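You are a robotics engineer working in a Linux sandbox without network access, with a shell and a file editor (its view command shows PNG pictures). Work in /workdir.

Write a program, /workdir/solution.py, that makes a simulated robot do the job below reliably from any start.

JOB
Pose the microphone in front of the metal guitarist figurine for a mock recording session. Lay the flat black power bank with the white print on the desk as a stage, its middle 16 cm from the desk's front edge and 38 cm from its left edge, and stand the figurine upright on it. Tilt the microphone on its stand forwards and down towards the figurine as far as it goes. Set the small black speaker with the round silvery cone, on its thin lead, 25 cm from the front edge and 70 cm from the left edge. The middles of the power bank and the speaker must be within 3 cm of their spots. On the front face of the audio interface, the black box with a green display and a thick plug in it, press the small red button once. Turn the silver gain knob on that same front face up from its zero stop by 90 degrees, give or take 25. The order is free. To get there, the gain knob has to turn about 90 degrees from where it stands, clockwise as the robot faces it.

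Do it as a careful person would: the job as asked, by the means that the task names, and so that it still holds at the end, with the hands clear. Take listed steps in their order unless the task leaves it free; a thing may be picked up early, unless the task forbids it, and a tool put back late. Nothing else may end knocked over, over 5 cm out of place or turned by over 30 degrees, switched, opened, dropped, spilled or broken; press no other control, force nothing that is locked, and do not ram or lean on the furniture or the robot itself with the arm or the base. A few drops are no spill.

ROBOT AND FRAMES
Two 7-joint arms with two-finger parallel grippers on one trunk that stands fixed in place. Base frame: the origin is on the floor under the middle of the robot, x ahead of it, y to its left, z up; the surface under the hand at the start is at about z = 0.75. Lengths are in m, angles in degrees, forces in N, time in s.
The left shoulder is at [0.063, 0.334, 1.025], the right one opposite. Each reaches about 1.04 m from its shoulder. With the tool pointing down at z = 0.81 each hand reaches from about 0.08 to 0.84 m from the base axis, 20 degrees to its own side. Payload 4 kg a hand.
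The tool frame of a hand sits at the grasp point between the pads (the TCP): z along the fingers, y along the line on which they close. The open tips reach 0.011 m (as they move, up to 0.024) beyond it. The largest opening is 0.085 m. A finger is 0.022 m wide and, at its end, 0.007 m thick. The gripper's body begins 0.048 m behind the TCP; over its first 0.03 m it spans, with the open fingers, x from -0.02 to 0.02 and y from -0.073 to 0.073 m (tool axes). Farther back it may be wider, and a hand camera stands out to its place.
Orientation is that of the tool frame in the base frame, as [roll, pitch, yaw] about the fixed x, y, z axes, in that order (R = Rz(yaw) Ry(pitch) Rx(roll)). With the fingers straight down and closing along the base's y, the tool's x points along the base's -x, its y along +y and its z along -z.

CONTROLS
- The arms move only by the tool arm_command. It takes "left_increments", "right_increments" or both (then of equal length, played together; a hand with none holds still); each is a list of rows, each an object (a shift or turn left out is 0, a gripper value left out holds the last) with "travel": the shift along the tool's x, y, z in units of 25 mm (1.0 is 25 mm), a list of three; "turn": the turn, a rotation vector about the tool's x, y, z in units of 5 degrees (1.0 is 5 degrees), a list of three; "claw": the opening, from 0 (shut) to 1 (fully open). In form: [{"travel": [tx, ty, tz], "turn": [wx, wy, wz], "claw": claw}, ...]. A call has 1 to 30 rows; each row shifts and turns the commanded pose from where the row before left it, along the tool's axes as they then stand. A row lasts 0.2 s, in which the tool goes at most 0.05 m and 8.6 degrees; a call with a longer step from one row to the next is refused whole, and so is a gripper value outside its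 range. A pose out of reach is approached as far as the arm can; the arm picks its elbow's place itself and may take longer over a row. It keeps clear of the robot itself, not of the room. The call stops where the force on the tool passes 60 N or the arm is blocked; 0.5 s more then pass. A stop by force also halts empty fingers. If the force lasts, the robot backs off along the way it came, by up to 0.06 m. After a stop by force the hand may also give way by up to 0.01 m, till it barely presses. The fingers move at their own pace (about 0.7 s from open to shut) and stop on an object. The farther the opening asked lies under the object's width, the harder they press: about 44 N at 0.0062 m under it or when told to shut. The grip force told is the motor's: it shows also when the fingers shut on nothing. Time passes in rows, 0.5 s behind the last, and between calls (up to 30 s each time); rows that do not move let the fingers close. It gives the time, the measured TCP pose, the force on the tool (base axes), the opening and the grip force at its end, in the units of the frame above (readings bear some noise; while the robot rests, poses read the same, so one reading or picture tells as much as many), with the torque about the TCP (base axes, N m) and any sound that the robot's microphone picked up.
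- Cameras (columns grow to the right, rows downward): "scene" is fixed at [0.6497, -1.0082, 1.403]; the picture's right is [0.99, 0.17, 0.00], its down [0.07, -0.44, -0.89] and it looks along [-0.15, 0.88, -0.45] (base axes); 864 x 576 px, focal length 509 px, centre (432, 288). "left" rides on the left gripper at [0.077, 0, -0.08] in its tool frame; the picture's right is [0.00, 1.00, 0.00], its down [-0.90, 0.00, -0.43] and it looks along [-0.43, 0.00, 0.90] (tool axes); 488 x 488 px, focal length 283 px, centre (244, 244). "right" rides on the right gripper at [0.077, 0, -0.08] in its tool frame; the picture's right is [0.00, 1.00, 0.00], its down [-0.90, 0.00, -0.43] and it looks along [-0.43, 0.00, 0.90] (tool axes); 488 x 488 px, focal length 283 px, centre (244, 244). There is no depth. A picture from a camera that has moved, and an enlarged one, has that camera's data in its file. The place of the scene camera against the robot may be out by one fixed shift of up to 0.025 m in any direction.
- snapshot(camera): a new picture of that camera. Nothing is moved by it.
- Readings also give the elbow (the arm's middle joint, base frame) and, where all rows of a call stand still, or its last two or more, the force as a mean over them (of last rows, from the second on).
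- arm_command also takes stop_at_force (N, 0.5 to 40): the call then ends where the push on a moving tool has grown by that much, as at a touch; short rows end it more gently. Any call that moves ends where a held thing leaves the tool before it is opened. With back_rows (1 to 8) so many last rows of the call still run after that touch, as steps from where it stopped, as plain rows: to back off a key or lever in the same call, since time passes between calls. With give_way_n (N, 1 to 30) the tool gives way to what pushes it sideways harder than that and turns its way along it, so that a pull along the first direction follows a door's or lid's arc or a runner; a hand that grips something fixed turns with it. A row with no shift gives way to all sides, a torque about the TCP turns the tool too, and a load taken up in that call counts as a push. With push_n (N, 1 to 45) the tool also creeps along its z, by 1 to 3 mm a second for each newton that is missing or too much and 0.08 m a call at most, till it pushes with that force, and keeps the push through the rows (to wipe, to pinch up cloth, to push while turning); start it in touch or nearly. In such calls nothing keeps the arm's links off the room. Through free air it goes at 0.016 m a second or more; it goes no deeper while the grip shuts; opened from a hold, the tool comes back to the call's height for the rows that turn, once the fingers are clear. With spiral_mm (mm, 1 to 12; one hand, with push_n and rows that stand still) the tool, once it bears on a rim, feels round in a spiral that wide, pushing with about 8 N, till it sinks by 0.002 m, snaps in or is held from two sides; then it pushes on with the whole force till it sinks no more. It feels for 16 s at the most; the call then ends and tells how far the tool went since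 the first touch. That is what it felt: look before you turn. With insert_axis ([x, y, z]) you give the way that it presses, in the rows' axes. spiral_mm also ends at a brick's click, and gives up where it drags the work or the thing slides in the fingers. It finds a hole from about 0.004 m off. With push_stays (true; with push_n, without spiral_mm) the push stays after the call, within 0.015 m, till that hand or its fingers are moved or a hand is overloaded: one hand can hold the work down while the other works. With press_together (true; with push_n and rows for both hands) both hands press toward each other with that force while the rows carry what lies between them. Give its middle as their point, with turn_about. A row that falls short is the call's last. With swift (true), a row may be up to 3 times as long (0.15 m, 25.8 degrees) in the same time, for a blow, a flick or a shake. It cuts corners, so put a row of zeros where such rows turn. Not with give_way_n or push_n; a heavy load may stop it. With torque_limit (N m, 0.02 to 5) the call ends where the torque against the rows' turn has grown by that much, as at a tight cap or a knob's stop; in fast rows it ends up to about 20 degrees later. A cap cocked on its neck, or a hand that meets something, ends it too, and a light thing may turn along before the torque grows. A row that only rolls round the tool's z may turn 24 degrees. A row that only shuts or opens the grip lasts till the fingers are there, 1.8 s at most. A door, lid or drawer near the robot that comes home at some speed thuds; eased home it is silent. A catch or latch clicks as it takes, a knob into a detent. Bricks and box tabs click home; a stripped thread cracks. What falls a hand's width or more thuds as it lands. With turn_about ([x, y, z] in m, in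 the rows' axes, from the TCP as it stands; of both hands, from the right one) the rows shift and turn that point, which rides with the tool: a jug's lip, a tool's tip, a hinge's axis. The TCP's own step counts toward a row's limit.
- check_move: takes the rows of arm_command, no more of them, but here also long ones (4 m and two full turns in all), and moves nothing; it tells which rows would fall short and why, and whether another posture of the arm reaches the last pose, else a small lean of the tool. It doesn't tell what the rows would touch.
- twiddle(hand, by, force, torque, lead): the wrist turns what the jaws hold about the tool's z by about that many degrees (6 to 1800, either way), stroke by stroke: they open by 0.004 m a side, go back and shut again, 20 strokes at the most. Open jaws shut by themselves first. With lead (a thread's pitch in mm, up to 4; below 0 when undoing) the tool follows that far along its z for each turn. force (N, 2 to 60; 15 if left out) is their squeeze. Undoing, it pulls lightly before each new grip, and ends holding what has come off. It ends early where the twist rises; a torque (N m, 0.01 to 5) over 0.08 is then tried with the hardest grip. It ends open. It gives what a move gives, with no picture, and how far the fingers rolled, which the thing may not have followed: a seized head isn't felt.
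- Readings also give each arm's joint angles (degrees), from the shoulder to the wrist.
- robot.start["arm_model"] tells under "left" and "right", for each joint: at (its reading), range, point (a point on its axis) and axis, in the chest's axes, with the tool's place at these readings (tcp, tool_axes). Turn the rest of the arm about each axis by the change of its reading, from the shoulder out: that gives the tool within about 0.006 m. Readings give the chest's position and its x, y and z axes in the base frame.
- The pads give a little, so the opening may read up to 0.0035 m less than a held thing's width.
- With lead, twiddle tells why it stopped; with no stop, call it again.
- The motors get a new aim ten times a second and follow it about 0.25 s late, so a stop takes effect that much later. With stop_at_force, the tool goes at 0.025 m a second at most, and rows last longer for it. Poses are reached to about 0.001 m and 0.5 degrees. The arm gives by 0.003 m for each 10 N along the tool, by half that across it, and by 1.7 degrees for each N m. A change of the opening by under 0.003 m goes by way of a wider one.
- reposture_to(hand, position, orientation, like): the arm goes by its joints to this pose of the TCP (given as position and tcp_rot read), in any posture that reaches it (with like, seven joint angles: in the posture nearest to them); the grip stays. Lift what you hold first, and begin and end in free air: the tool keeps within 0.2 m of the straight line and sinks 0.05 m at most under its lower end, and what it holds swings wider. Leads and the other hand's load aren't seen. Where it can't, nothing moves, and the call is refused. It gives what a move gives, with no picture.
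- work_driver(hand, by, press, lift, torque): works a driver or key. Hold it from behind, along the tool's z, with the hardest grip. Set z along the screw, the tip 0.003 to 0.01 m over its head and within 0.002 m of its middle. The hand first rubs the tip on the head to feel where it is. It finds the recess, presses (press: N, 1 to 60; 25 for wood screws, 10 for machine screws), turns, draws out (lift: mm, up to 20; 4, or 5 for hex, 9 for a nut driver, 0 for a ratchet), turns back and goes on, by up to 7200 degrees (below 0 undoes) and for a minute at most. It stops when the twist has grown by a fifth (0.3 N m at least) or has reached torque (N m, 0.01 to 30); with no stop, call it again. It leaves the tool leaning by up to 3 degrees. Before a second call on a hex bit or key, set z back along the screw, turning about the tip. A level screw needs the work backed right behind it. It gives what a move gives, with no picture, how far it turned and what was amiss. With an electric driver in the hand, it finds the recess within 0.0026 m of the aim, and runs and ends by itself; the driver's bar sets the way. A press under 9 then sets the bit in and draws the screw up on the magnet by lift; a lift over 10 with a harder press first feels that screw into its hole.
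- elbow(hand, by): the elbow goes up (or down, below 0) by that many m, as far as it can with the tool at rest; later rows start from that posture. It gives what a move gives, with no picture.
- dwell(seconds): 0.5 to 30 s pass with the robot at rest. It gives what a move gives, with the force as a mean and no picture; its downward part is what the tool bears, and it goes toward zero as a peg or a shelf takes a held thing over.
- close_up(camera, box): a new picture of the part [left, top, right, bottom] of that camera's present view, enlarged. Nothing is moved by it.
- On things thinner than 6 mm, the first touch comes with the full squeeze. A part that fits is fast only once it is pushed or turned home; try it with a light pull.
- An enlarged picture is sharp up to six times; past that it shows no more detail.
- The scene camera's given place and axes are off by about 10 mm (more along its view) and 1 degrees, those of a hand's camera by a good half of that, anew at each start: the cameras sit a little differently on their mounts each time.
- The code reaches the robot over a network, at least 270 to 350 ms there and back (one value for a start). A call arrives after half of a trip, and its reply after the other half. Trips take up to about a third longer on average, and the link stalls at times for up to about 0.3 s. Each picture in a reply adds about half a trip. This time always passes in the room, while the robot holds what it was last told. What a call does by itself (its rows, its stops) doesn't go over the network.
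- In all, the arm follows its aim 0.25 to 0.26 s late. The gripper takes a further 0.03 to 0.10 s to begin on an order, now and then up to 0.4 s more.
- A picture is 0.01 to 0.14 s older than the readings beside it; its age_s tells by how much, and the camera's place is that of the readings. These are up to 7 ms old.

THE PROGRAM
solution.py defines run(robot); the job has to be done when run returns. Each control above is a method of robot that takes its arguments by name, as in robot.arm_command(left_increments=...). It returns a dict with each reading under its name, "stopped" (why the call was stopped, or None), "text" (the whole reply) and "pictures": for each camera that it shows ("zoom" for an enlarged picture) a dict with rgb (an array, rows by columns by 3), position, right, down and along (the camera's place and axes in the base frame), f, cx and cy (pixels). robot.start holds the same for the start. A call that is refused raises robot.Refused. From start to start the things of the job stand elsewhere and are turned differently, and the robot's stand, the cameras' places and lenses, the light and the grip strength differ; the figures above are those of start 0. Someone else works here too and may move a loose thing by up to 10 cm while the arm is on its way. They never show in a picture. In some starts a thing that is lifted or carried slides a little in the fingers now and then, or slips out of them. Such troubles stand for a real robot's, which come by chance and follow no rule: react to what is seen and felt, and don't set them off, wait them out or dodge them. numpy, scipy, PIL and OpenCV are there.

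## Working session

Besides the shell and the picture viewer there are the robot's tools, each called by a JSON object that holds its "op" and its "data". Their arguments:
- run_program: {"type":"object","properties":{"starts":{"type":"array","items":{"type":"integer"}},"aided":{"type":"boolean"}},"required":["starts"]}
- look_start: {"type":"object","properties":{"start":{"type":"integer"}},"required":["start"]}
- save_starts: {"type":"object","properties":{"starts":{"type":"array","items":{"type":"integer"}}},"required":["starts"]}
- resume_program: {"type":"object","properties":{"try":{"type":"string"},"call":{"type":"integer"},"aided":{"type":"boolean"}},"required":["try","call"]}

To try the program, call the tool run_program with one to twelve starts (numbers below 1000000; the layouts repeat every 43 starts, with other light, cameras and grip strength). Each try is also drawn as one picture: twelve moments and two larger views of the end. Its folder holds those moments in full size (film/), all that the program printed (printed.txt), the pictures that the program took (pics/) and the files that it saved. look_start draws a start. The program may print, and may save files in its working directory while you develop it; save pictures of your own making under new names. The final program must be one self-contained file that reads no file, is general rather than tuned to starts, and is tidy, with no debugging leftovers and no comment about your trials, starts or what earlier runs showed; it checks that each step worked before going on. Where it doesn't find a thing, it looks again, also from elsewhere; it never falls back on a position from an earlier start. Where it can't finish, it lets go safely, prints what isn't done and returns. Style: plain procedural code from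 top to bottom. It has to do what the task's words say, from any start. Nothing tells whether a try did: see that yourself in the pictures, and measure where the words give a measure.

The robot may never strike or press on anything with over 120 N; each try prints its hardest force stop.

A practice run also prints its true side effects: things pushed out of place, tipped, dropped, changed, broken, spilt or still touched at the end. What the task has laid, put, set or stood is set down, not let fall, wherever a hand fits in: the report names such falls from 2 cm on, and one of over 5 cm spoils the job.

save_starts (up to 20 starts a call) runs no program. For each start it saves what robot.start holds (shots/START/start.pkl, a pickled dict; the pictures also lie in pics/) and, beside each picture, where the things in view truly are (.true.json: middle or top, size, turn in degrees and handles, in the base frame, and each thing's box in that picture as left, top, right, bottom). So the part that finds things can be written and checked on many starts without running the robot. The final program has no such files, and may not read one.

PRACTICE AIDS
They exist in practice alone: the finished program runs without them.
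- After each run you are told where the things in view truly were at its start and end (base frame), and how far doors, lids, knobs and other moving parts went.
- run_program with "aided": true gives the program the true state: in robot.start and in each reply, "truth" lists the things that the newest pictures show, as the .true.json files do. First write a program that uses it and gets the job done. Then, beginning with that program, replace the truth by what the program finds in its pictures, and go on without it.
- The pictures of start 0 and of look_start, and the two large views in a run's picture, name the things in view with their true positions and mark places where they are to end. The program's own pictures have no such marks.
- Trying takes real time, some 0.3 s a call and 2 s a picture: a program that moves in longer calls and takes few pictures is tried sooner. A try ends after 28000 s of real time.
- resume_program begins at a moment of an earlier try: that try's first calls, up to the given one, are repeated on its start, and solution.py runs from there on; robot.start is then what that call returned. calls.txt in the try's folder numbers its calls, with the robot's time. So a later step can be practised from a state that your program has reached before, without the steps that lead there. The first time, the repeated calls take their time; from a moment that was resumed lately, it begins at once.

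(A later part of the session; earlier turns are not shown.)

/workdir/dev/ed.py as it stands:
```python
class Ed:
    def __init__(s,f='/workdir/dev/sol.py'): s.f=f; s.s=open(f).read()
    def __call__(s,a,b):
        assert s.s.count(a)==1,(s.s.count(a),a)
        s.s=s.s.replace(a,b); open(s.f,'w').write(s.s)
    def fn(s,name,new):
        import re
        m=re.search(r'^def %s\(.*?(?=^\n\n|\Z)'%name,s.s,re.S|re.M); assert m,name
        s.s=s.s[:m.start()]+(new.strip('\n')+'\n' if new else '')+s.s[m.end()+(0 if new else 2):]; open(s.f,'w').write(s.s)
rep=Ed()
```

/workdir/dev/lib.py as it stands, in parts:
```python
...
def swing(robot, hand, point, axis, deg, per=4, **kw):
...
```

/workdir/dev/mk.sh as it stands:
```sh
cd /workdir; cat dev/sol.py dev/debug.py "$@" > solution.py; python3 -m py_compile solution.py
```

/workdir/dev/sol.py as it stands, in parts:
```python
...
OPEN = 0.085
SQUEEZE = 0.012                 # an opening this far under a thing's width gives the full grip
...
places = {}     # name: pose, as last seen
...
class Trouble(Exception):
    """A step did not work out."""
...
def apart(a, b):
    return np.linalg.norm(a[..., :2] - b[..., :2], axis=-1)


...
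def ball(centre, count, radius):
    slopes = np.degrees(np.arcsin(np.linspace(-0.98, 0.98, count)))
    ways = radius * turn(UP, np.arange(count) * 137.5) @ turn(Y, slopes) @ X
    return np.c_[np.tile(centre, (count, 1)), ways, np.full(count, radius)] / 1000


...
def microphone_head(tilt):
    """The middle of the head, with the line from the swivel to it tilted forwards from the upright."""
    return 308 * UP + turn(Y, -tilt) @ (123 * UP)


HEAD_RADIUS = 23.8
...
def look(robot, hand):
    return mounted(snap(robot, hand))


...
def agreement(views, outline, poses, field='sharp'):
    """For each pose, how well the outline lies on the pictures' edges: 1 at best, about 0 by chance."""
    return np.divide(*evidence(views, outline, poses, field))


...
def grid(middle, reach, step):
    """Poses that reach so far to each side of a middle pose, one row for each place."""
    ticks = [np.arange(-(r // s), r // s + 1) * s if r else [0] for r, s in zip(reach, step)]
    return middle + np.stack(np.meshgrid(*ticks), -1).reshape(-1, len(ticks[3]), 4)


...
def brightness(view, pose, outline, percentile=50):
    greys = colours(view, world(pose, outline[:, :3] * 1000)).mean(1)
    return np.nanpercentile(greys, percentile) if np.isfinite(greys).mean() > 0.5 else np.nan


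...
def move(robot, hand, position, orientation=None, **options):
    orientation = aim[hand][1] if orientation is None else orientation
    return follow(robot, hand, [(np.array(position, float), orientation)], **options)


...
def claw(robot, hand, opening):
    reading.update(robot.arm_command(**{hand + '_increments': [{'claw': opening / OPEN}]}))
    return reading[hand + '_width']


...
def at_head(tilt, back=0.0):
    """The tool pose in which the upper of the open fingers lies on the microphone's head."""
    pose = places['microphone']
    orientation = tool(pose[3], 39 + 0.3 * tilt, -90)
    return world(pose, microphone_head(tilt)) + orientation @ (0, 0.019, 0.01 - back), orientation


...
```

```bash
cd /workdir/runs; grep -n -E "pick|bring|set_down|take_along|carry" 016_start6/log.txt | cut -c1-330 | sed -e 's/ q \[[^]]*\] e \[[^]]*\]//' | head -70
```

```text
25:21 50 carry/pick l [0.4327, -0.1397, 0.9981] F [0.1, 0.3, 0.1] w 0.0852   
26:22 52 carry/pick l [0.433, -0.1395, 0.9986] F [0.1, -0.4, 0.5] w 0.0852   
27:23 PIC 023_pick-check_place.pkl
29:24 54 carry/pick l [0.4368, -0.1374, 0.9501] F [-0.3, 0.8, -0.5] w 0.0852   
30:25 PIC 025_pick-check_place.pkl
32:26 56 pick/claw l [0.437, -0.1371, 0.95] F [1.1, -0.6, -0.4] w 0.0704   
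33:27 57 carry/pick l [0.4366, -0.1402, 0.9513] F [0.2, -0.9, 0.4] w 0.0704   
34:28 60 carry/pick l [0.4358, -0.1412, 0.9157] F [0.1, -0.7, 0.1] w 0.0704   
35:29 61 pick/settle l [0.4363, -0.1392, 0.9169] F [0.7, -0.3, 0.4] w 0.0704   
36:30 62 pick/claw l [0.4362, -0.1393, 0.9167] F [0.1, -0.2, 1.4] w 0.0274   
37:31 64 bring/take_along l [0.4369, -0.139, 0.9549] F [-0.3, -0.2, -2.4] w 0.0274 p[0.403,-0.016,0.76]-90/0 g[0.431,-0.147,0.877]-124/0 mi-20.0 ph-0.0 ga0.0 s[0.68,-0.197,0.758]145/0  
38:32 66 bring/take_along l [0.4357, -0.1853, 0.9543] F [-0.3, -0.5, -2.8] w 0.0274 p[0.403,-0.016,0.76]-90/0 g[0.429,-0.193,0.876]-124/0 mi-20.0 ph-0.0 ga0.0 s[0.68,-0.197,0.758]145/0  
39:33 67 bring/take_along l [0.4358, -0.1851, 0.9548] F [-0.4, -0.3, -3.1] w 0.0274 p[0.403,-0.016,0.76]-90/0 g[0.43,-0.193,0.877]-124/0 mi-20.0 ph-0.0 ga0.0 s[0.68,-0.197,0.758]145/0  
40:34 72 bring/set_down l [0.4357, -0.1857, 0.917] F [-0.2, -0.7, -1.7] w 0.0274 p[0.403,-0.016,0.76]-90/0 g[0.429,-0.193,0.839]-124/0 mi-20.0 ph-0.0 ga0.0 s[0.68,-0.197,0.758]145/0 stopped in row 22 (left hand): the force on the tool changed by as much as was asked; the command
41:35 74 carry/claw l [0.4358, -0.1859, 0.9169] F [-0.7, 0.8, 0.2] w 0.0706 p[0.403,-0.016,0.76]-90/0 g[0.43,-0.193,0.839]-124/0 mi-20.0 ph-0.0 ga0.0 s[0.68,-0.197,0.758]145/0  
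44:38 78 carry/go_home l [0.4351, -0.1856, 0.9997] F [0.5, 0.4, -0.4] w 0.0706   
46:40 84 carry/go_home l [0.4811, 0.3188, 1.1225] F [0.0, -0.1, -0.4] w 0.0706   
64:58 139 carry/pick l [0.4025, -0.0149, 0.9976] F [0.3, 0.2, 0.0] w 0.0851   
65:59 140 carry/pick l [0.4024, -0.0145, 0.9986] F [-0.4, 0.5, 0.8] w 0.0851   
66:60 PIC 060_pick-check_place.pkl
68:61 144 carry/pick l [0.3955, -0.0176, 0.8074] F [-0.1, 0.3, 0.2] w 0.0851   
69:62 PIC 062_pick-check_place.pkl
71:63 146 pick/claw l [0.3957, -0.0175, 0.8075] F [-0.3, 0.1, -0.4] w 0.0851   
72:64 147 carry/pick l [0.4016, -0.017, 0.8051] F [0.9, 0.3, -0.1] w 0.0851   
73:65 150 carry/pick l [0.402, -0.017, 0.7699] F [0.0, -0.4, 0.0] w 0.0851   
74:66 151 pick/settle l [0.4027, -0.0158, 0.7713] F [-0.2, 0.8, -0.9] w 0.0851   
75:67 152 pick/claw l [0.4026, -0.0159, 0.7714] F [0.4, -0.7, 0.8] w 0.0658   
76:68 154 bring/take_along l [0.4014, -0.0159, 0.7881] F [-0.2, -0.4, -2.5] w 0.0658 p[0.402,-0.016,0.777]-90/0 g[0.43,-0.193,0.839]-124/0 mi-20.0 ph-0.0 ga0.0 s[0.68,-0.197,0.758]145/0  
77:69 157 bring/take_along l [0.419, 0.1854, 0.7884] F [0.2, 1.0, -2.5] w 0.0658 p[0.419,0.185,0.777]180/0 g[0.43,-0.193,0.839]-124/0 mi-20.0 ph-0.0 ga0.0 s[0.68,-0.197,0.758]145/0  
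78:70 158 bring/take_along l [0.4187, 0.1851, 0.7889] F [-0.4, 0.9, -1.7] w 0.0658 p[0.419,0.185,0.777]179/0 g[0.43,-0.193,0.839]-124/0 mi-20.0 ph-0.0 ga0.0 s[0.68,-0.197,0.758]145/0  
79:71 159 bring/settle l [0.4194, 0.1838, 0.7888] F [-0.2, -0.1, -2.0] w 0.0658 p[0.419,0.184,0.777]180/0 g[0.43,-0.193,0.839]-124/0 mi-20.0 ph-0.0 ga0.0 s[0.68,-0.197,0.758]145/0  
80:72 162 bring/set_down l [0.4201, 0.1845, 0.7719] F [0.0, 0.4, -2.4] w 0.0658 p[0.42,0.184,0.76]180/0 g[0.43,-0.193,0.839]-124/0 mi-20.0 ph-0.0 ga0.0 s[0.68,-0.197,0.758]145/0 stopped in row 11 (left hand): the force on the tool changed by as much as was asked; the commande
81:73 164 carry/claw l [0.4204, 0.1844, 0.7722] F [0.2, 0.2, -0.3] w 0.0852 p[0.421,0.184,0.76]180/0 g[0.43,-0.193,0.839]-124/0 mi-20.0 ph-0.0 ga0.0 s[0.68,-0.197,0.758]145/0  
84:76 170 carry/go_home l [0.42, 0.1834, 0.9998] F [-0.3, 0.3, -0.2] w 0.0852   
86:78 173 carry/go_home l [0.4814, 0.3195, 1.1191] F [-0.2, -0.5, -0.8] w 0.0852   
104:96 230 carry/pick l [0.4359, -0.1857, 0.9983] F [-0.1, 0.3, -0.9] w 0.0852   
105:97 231 carry/pick l [0.435, -0.1859, 0.999] F [0.7, -0.6, -0.2] w 0.0852   
106:98 PIC 098_pick-check_place.pkl
108:99 234 carry/pick l [0.4351, -0.1864, 0.9497] F [-0.7, 0.0, 0.1] w 0.0852   
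109:100 PIC 100_pick-check_place.pkl
111:101 236 pick/claw l [0.4347, -0.1866, 0.9501] F [0.5, 0.5, 0.7] w 0.0706   
112:102 237 carry/pick l [0.4361, -0.1855, 0.9515] F [-0.3, 0.3, 0.1] w 0.0706   
113:103 240 carry/pick l [0.4376, -0.1849, 0.917] F [-1.0, 0.4, 0.2] w 0.0706   
114:104 240 pick/settle l [0.4361, -0.1858, 0.9161] F [-0.1, 0.2, -0.5] w 0.0706   
115:105 242 pick/claw l [0.436, -0.1858, 0.9158] F [-0.8, 0.0, 0.6] w 0.0277   
116:106 244 bring/take_along l [0.437, -0.1862, 0.9538] F [0.3, -0.8, -3.3] w 0.0277 p[0.421,0.184,0.76]180/0 g[0.43,-0.194,0.877]-124/0 mi-20.0 ph-0.0 ga0.0 s[0.68,-0.197,0.758]145/0  
117:107 247 bring/take_along l [0.4318, -0.0753, 0.9525] F [-0.2, 1.1, 0.4] w 0.0153 p[0.421,0.184,0.76]180/0 g[0.465,0.03,0.773]26/93 mi-20.0 ph-0.0 ga0.0 s[0.68,-0.197,0.758]145/0 stopped in row 10 (left hand): the held thing left the tool; the commanded pose is now the mea
118:108 248 carry/claw l [0.4318, -0.0762, 0.9528] F [0.0, -0.1, -0.3] w 0.0706   
121:111 252 carry/go_home l [0.4316, -0.0749, 1.0003] F [-0.4, -0.1, -0.3] w 0.0706   
123:113 256 carry/go_home l [0.4805, 0.3197, 1.1189] F [0.6, -0.1, 0.9] w 0.0706   
141:131 309 carry/pick r [0.6805, -0.1955, 0.9993] F [0.0, 0.3, 0.1] w 0.0851   
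142:132 311 carry/pick r [0.6833, -0.1958, 0.8885] F [0.1, -0.7, 0.5] w 0.0851   
143:133 PIC 133_pick-check_place.pkl
145:134 315 carry/pick r [0.6788, -0.1971, 0.8122] F [0.3, -0.4, 1.1] w 0.0851   
146:135 PIC 135_pick-check_place.pkl
148:136 318 pick/claw r [0.679, -0.1973, 0.8126] F [0.5, -0.4, -0.3] w 0.0522   
149:137 319 carry/pick r [0.679, -0.1972, 0.8127] F [-0.1, 0.2, -0.5] w 0.0522   
150:138 322 carry/pick r [0.6788, -0.1967, 0.7767] F [0.3, 0.3, 0.3] w 0.0521   
151:139 323 pick/claw r [0.6789, -0.1966, 0.7772] F [-0.6, 0.3, 0.4] w 0.0308   
152:140 324 bring/take_along r [0.679, -0.1967, 0.7925] F [-1.1, -0.8, -0.7] w 0.0308 p[0.421,0.184,0.76]180/0 g[0.465,0.03,0.773]26/93 mi-20.0 ph-0.0 ga0.0 s[0.68,-0.197,0.773]145/0  
153:141 327 bring/take_along r [0.5097, -0.1354, 0.7912] F [-0.2, -0.6, 0.2] w 0.0308 p[0.421,0.184,0.76]180/0 g[0.465,0.03,0.773]26/93 mi-20.0 ph-0.0 ga0.0 s[0.511,-0.136,0.769]145/1  
154:142 328 bring/take_along r [0.5099, -0.1358, 0.7907] F [0.0, 0.6, -0.3] w 0.0308 p[0.421,0.184,0.76]180/0 g[0.465,0.03,0.773]26/93 mi-20.0 ph-0.0 ga0.0 s[0.511,-0.136,0.768]145/1  
155:143 329 bring/settle r [0.5112, -0.1352, 0.7932] F [-0.5, 0.3, -0.9] w 0.0308 p[0.421,0.184,0.76]180/0 g[0.465,0.03,0.773]26/93 mi-20.0 ph-0.0 ga0.0 s[0.512,-0.136,0.77]145/1  
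156:144 332 bring/set_down r [0.5115, -0.1348, 0.781] F [1.1, 1.0, 0.9] w 0.0308 p[0.421,0.184,0.76]180/0 g[0.465,0.03,0.773]26/93 mi-20.0 ph-0.0 ga0.0 s[0.512,-0.135,0.758]145/1 stopped in row 9 (right hand): the force on the tool changed by as much as was asked; the comman
157:145 334 carry/claw r [0.5113, -0.1349, 0.781] F [1.0, -0.2, -0.1] w 0.0521 p[0.421,0.184,0.76]180/0 g[0.465,0.03,0.773]26/93 mi-20.0 ph-0.0 ga0.0 s[0.512,-0.136,0.758]145/0  
160:148 340 carry/go_home r [0.5117, -0.1342, 0.9989] F [-0.4, 0.3, -0.4] w 0.0521   
162:150 344 carry/go_home r [0.5588, -0.4013, 1.1201] F [0.3, -0.4, -0.9] w 0.0521   
345:318 696 carry/pick r [0.717, -0.293, 0.9998] F [-0.3, 0.5, 0.1] w 0.0853   
346:319 700 carry/pick r [0.7387, -0.2932, 0.9995] F [-0.2, 0.3, -0.7] w 0.0853   
347:320 PIC 320_pick-check_place.pkl
```

```bash
cd /workdir/runs; ls | tail -30; grep -n -E "pick/claw|bring|set_down|take_along|carry" 016_start2/log.txt | sed -e 's/ q \[[^]]*\] e \[[^]]*\]//' | cut -c1-300 | head -40
```

```text
014_start55
014_start56
014_start57
014_start59
014_start60
014_start62
014_start86
014_start92
015_start0
015_start11
015_start13
015_start18
015_start6
016_start0
016_start1
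016_start10
016_start11
016_start12
016_start2
016_start3
016_start4
016_start6
016_start7
016_start8
016_start9
017_start0
018_start0
019_start0
020_start6
021_start6
24:21 50 carry/pick l [0.3777, 0.1511, 0.9989] F [0.1, 0.5, 0.3] w 0.0853   
25:22 52 carry/pick l [0.3792, 0.1507, 0.999] F [-0.4, -0.5, 0.0] w 0.0853   
28:24 55 carry/pick l [0.3827, 0.1519, 0.8068] F [0.5, 0.3, -0.5] w 0.0853   
31:26 57 pick/claw l [0.3827, 0.1519, 0.8068] F [0.4, 0.8, 0.6] w 0.0853   
32:27 58 carry/pick l [0.3815, 0.1503, 0.806] F [0.2, 0.1, 0.2] w 0.0853   
33:28 60 carry/pick l [0.38, 0.1508, 0.7715] F [-0.7, -0.1, 0.4] w 0.0853   
35:30 63 pick/claw l [0.3824, 0.1506, 0.7708] F [-0.3, -0.6, 0.6] w 0.0662   
36:31 64 bring/take_along l [0.3828, 0.151, 0.7876] F [-0.5, -0.1, -2.3] w 0.0662 p[0.382,0.151,0.777]-90/0 g[0.418,-0.131,0.839]-22/0 mi-20.0 ga0.0 s[0.638,-0.435,0.758]33/0  
37:32 68 bring/take_along l [0.4202, 0.1343, 0.7898] F [0.2, 0.4, -2.3] w 0.0662 p[0.42,0.135,0.779]-180/0 g[0.418,-0.131,0.839]-22/0 mi-20.0 ga0.0 s[0.638,-0.435,0.758]33/0  
38:33 69 bring/take_along l [0.42, 0.1342, 0.7901] F [0.1, 1.0, -1.7] w 0.0662 p[0.42,0.135,0.779]180/0 g[0.418,-0.131,0.839]-22/0 mi-20.0 ga0.0 s[0.638,-0.435,0.758]33/0  
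39:34 72 bring/set_down l [0.421, 0.1337, 0.7712] F [-0.7, 0.3, -2.9] w 0.0662 p[0.421,0.134,0.76]180/0 g[0.418,-0.131,0.839]-22/0 mi-20.0 ga0.0 s[0.638,-0.435,0.758]33/0 stopped in row 12 (left hand): the force on the tool changed by as much as was asked; the commanded pose now lies on the row's li
40:35 74 carry/claw l [0.4212, 0.1336, 0.7716] F [-0.9, 0.8, 0.2] w 0.0853   
43:38 80 carry/go_home l [0.4211, 0.1336, 0.9988] F [1.0, -0.8, 0.6] w 0.0853   
45:40 84 carry/go_home l [0.4782, 0.3199, 1.1182] F [0.9, 0.7, -0.1] w 0.0853   
55:50 114 carry/pick l [0.4107, -0.1256, 1.0003] F [0.1, -0.4, 0.1] w 0.0853   
56:51 116 carry/pick l [0.4108, -0.1272, 0.9994] F [0.4, -0.8, -0.2] w 0.0853   
59:53 119 carry/pick l [0.4099, -0.1274, 0.9523] F [0.9, -0.1, 0.9] w 0.0853   
62:55 121 pick/claw l [0.4096, -0.1274, 0.952] F [-0.2, -0.8, -0.3] w 0.0704   
63:56 122 carry/pick l [0.4082, -0.1264, 0.9505] F [-0.6, -0.3, -0.3] w 0.0704   
64:57 124 carry/pick l [0.4086, -0.1241, 0.9145] F [0.2, 0.0, 0.4] w 0.0704   
66:59 127 pick/claw l [0.4085, -0.1264, 0.917] F [0.2, 0.0, 0.3] w 0.0278   
67:60 129 bring/take_along l [0.4075, -0.1273, 0.9526] F [-0.3, -0.7, -3.8] w 0.0278 p[0.421,0.134,0.76]180/0 g[0.417,-0.132,0.852]-24/0 mi-20.0 ga0.0 s[0.638,-0.435,0.758]33/0  
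68:61 133 bring/take_along l [0.419, 0.132, 0.9544] F [-0.4, -0.5, -2.6] w 0.0278 p[0.421,0.213,0.76]176/0 g[0.424,0.141,0.853]63/0 mi-20.0 ga0.0 s[0.638,-0.435,0.758]33/0  
69:62 PIC 062_bring-check_place.pkl
71:63 138 bring/take_along l [0.413, -0.1254, 0.9543] F [0.9, -0.4, -2.8] w 0.0278 p[0.421,0.213,0.76]177/0 g[0.422,-0.131,0.853]-24/0 mi-20.0 ga0.0 s[0.638,-0.435,0.758]33/0  
72:64 141 bring/set_down l [0.4116, -0.1244, 0.9398] F [-1.1, 0.0, -1.6] w 0.0278 p[0.421,0.213,0.76]177/0 g[0.421,-0.13,0.839]-24/0 mi-20.0 ga0.0 s[0.638,-0.435,0.758]33/0 stopped in row 11 (left hand): the force on the tool changed by as much as was asked; the commanded pose now lies on the row's 
73:65 142 carry/claw l [0.4116, -0.1243, 0.9395] F [0.0, 0.2, -0.5] w 0.0709 p[0.421,0.213,0.76]177/0 g[0.42,-0.13,0.839]-24/0 mi-20.0 ga0.0 s[0.638,-0.435,0.758]33/0  
76:68 147 carry/go_home l [0.4117, -0.1256, 0.9997] F [0.3, -0.3, -0.4] w 0.0709   
78:70 153 carry/go_home l [0.4824, 0.3164, 1.1205] F [-0.2, -0.4, 0.1] w 0.0709   
88:80 180 carry/pick l [0.4213, 0.2121, 0.9962] F [-0.4, -0.1, 0.1] w 0.0851   
89:81 181 carry/pick l [0.4221, 0.2137, 0.997] F [0.9, 0.2, -0.2] w 0.0851   
92:83 185 carry/pick l [0.421, 0.2126, 0.8041] F [0.0, 0.0, -0.4] w 0.0851   
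95:85 187 pick/claw l [0.4212, 0.2128, 0.8044] F [0.2, -1.0, -0.7] w 0.0851   
96:86 188 carry/pick l [0.4198, 0.216, 0.8065] F [0.1, -0.2, 0.1] w 0.0851   
97:87 190 carry/pick l [0.421, 0.2162, 0.7727] F [0.2, -0.6, 0.7] w 0.0851   
99:89 193 pick/claw l [0.4204, 0.2145, 0.7716] F [0.4, 0.2, -0.2] w 0.0657 p[0.42,0.213,0.76]177/0 g[0.42,-0.13,0.839]-24/0 mi-20.0 ga0.0 s[0.638,-0.435,0.758]33/0  
100:90 194 bring/take_along l [0.4208, 0.2147, 0.7887] F [-0.4, 0.3, -3.1] w 0.0657 p[0.421,0.213,0.777]177/0 g[0.42,-0.13,0.839]-24/0 mi-20.0 ga0.0 s[0.638,-0.435,0.758]33/0  
101:91 196 bring/take_along l [0.4195, 0.1339, 0.7884] F [-0.1, -0.2, -2.1] w 0.0657 p[0.42,0.133,0.777]180/0 g[0.42,-0.13,0.839]-24/0 mi-20.0 ga0.0 s[0.638,-0.435,0.758]33/0  
102:92 197 bring/take_along l [0.4197, 0.134, 0.7887] F [-0.5, -0.9, -3.3] w 0.0657   
103:93 200 bring/set_down l [0.4186, 0.1342, 0.7717] F [0.4, 1.2, -2.3] w 0.0657 p[0.419,0.133,0.76]180/0 g[0.42,-0.13,0.839]-24/0 mi-20.0 ga0.0 s[0.638,-0.435,0.758]33/0 stopped in row 11 (left hand): the force on the tool changed by as much as was asked; the commanded pose now lies on the row's li
```

```bash
cd /workdir/runs; cat 01[4-6]*/log.txt | grep "pick/claw" | grep -o " w [0-9.]*" | sort | uniq -c | awk '{printf "%s:%s ", $3,$1}'; echo; cat /workdir/dev/x_fig.py | head -40
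```

```text
0.0271:1 0.0273:2 0.0274:3 0.0275:2 0.0276:7 0.0277:7 0.0278:5 0.0279:1 0.0306:1 0.0307:1 0.0308:2 0.0309:6 0.031:1 0.0311:1 0.0312:1 0.0313:4 0.0321:1 0.0519:3 0.052:4 0.0521:1 0.0522:5 0.0523:2 0.0524:2 0.0526:1 0.0657:1 0.0658:5 0.0659:3 0.066:4 0.0661:4 0.0662:1 0.0699:1 0.0702:5 0.0703:4 0.0704:5 0.0705:8 0.0706:3 0.0707:1 0.0709:1 0.085:1 0.0851:10 0.0852:2 0.0853:2 0.0854:2 0.0855:1 

def run(robot):
    reading.update(robot.start); aim['left'] = measured('left'); h = 'left'
    def show(tag): print(tag, reading['clock'], reading['left_position'], reading['left_width'], reading['left_grip_force'], reading['left_contact_force'], [b for b in _brief(reading).split() if b[:2] == 'g['], (reading['stopped'] or '')[:18], 'thud' in reading['text'])
    p, R = aim[h]
    move(robot, h, p + DZ * UP); p = aim[h][0]
    claw(robot, h, 0.0275 - SQ); snap(robot, h); show('grip')
    try:
        move(robot, h, p + LIFT * UP, step=0.01); show('lift')
        for k in range(1, N + 1):
            move(robot, h, p + LIFT * UP + Y * 0.2 * k / N, turn(UP, -70 * k / N) @ R, step=STEP); show(k)
    except Trouble: show('stop')
```

```bash
cd /workdir/dev; cp sol.py sol_016.py; cat > e6.py <<'EOF'
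from ed import rep
rep("""SQUEEZE = 0.012                 # an opening this far under a thing's width gives the full grip
""","")
rep("""# The TCP's height over a thing's foot to grip it and to look at it, its width, the opening to pass round it,
# and how high over the desk it is carried.
GRASPS = {'power bank': dict(height=0.021, view=0.25, width=0.066, opening=OPEN, lift=0.018),
          'figurine': dict(height=0.166, view=0.25, width=0.0275, opening=0.07, lift=0.038),
          'speaker': dict(height=0.027, view=0.14, width=0.031, opening=0.052, lift=0.015)}
""","""# The TCP's height over a thing's foot to grip it and to look at it, its width, the openings to pass round it and to
# grip it, how high over the desk it is carried and how far in a row. The figurine is taken by the brim of its hat.
GRASPS = {'power bank': dict(height=0.021, view=0.25, width=0.066, opening=OPEN, grip=0.054, lift=0.018, pace=0.018),
          'figurine': dict(height=0.181, view=0.26, width=0.0275, opening=0.07, grip=0.0225, lift=0.034, pace=0.008),
          'speaker': dict(height=0.027, view=0.14, width=0.031, opening=0.052, grip=0.019, lift=0.015, pace=0.018)}
""")
rep("""    count = int(max(apart(start, goal) / 0.018, abs(swing) / 7)) + 2
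""","""    count = int(max(apart(start, goal), 0.15 * np.radians(abs(swing))) / GRASPS[name]['pace']) + 2
""")
rep("""    if abs(claw(robot, hand, grasp['width'] - SQUEEZE) - grasp['width']) > 0.004:""","""    if abs(claw(robot, hand, grasp['grip']) - grasp['width']) > 0.003:""")
rep("""GRASPS[name]['width'] - SQUEEZE + 0.002""","""GRASPS[name]['grip'] + 0.002""")
rep("""        return brightness(view, pose, top) < 0.7""","""        return brightness(view, pose, top, 30) < 0.7""")
rep.fn('head_tilt','''
def head_tilt(robot):
    """Looks at the microphone from just outside its swing."""
    move(robot, 'left', *at_head(40, 0.12))
    views, tilts = [look(robot, 'left')], np.arange(10, 80)
    poses = grid(places['microphone'], (0, 0, 0, 6), (0, 0, 0, 0.5))[0]
    scores = [agreement(views, ball(microphone_head(tilt), 50, HEAD_RADIUS), poses, 'soft').max() for tilt in tilts]
    if max(scores) < 0.33:
        raise Trouble("the microphone's head is not in sight")
    return tilts[np.argmax(scores)]
''')
EOF
python3 e6.py; sh mk.sh; grep -n SQUEEZE sol.py
```

```text
(no output)
```

```bash
cd /workdir/dev; sed -i "s/height=0.181, view=0.26/height=0.181, view=0.25/" sol.py; sh mk.sh
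```

```text
(no output)
```

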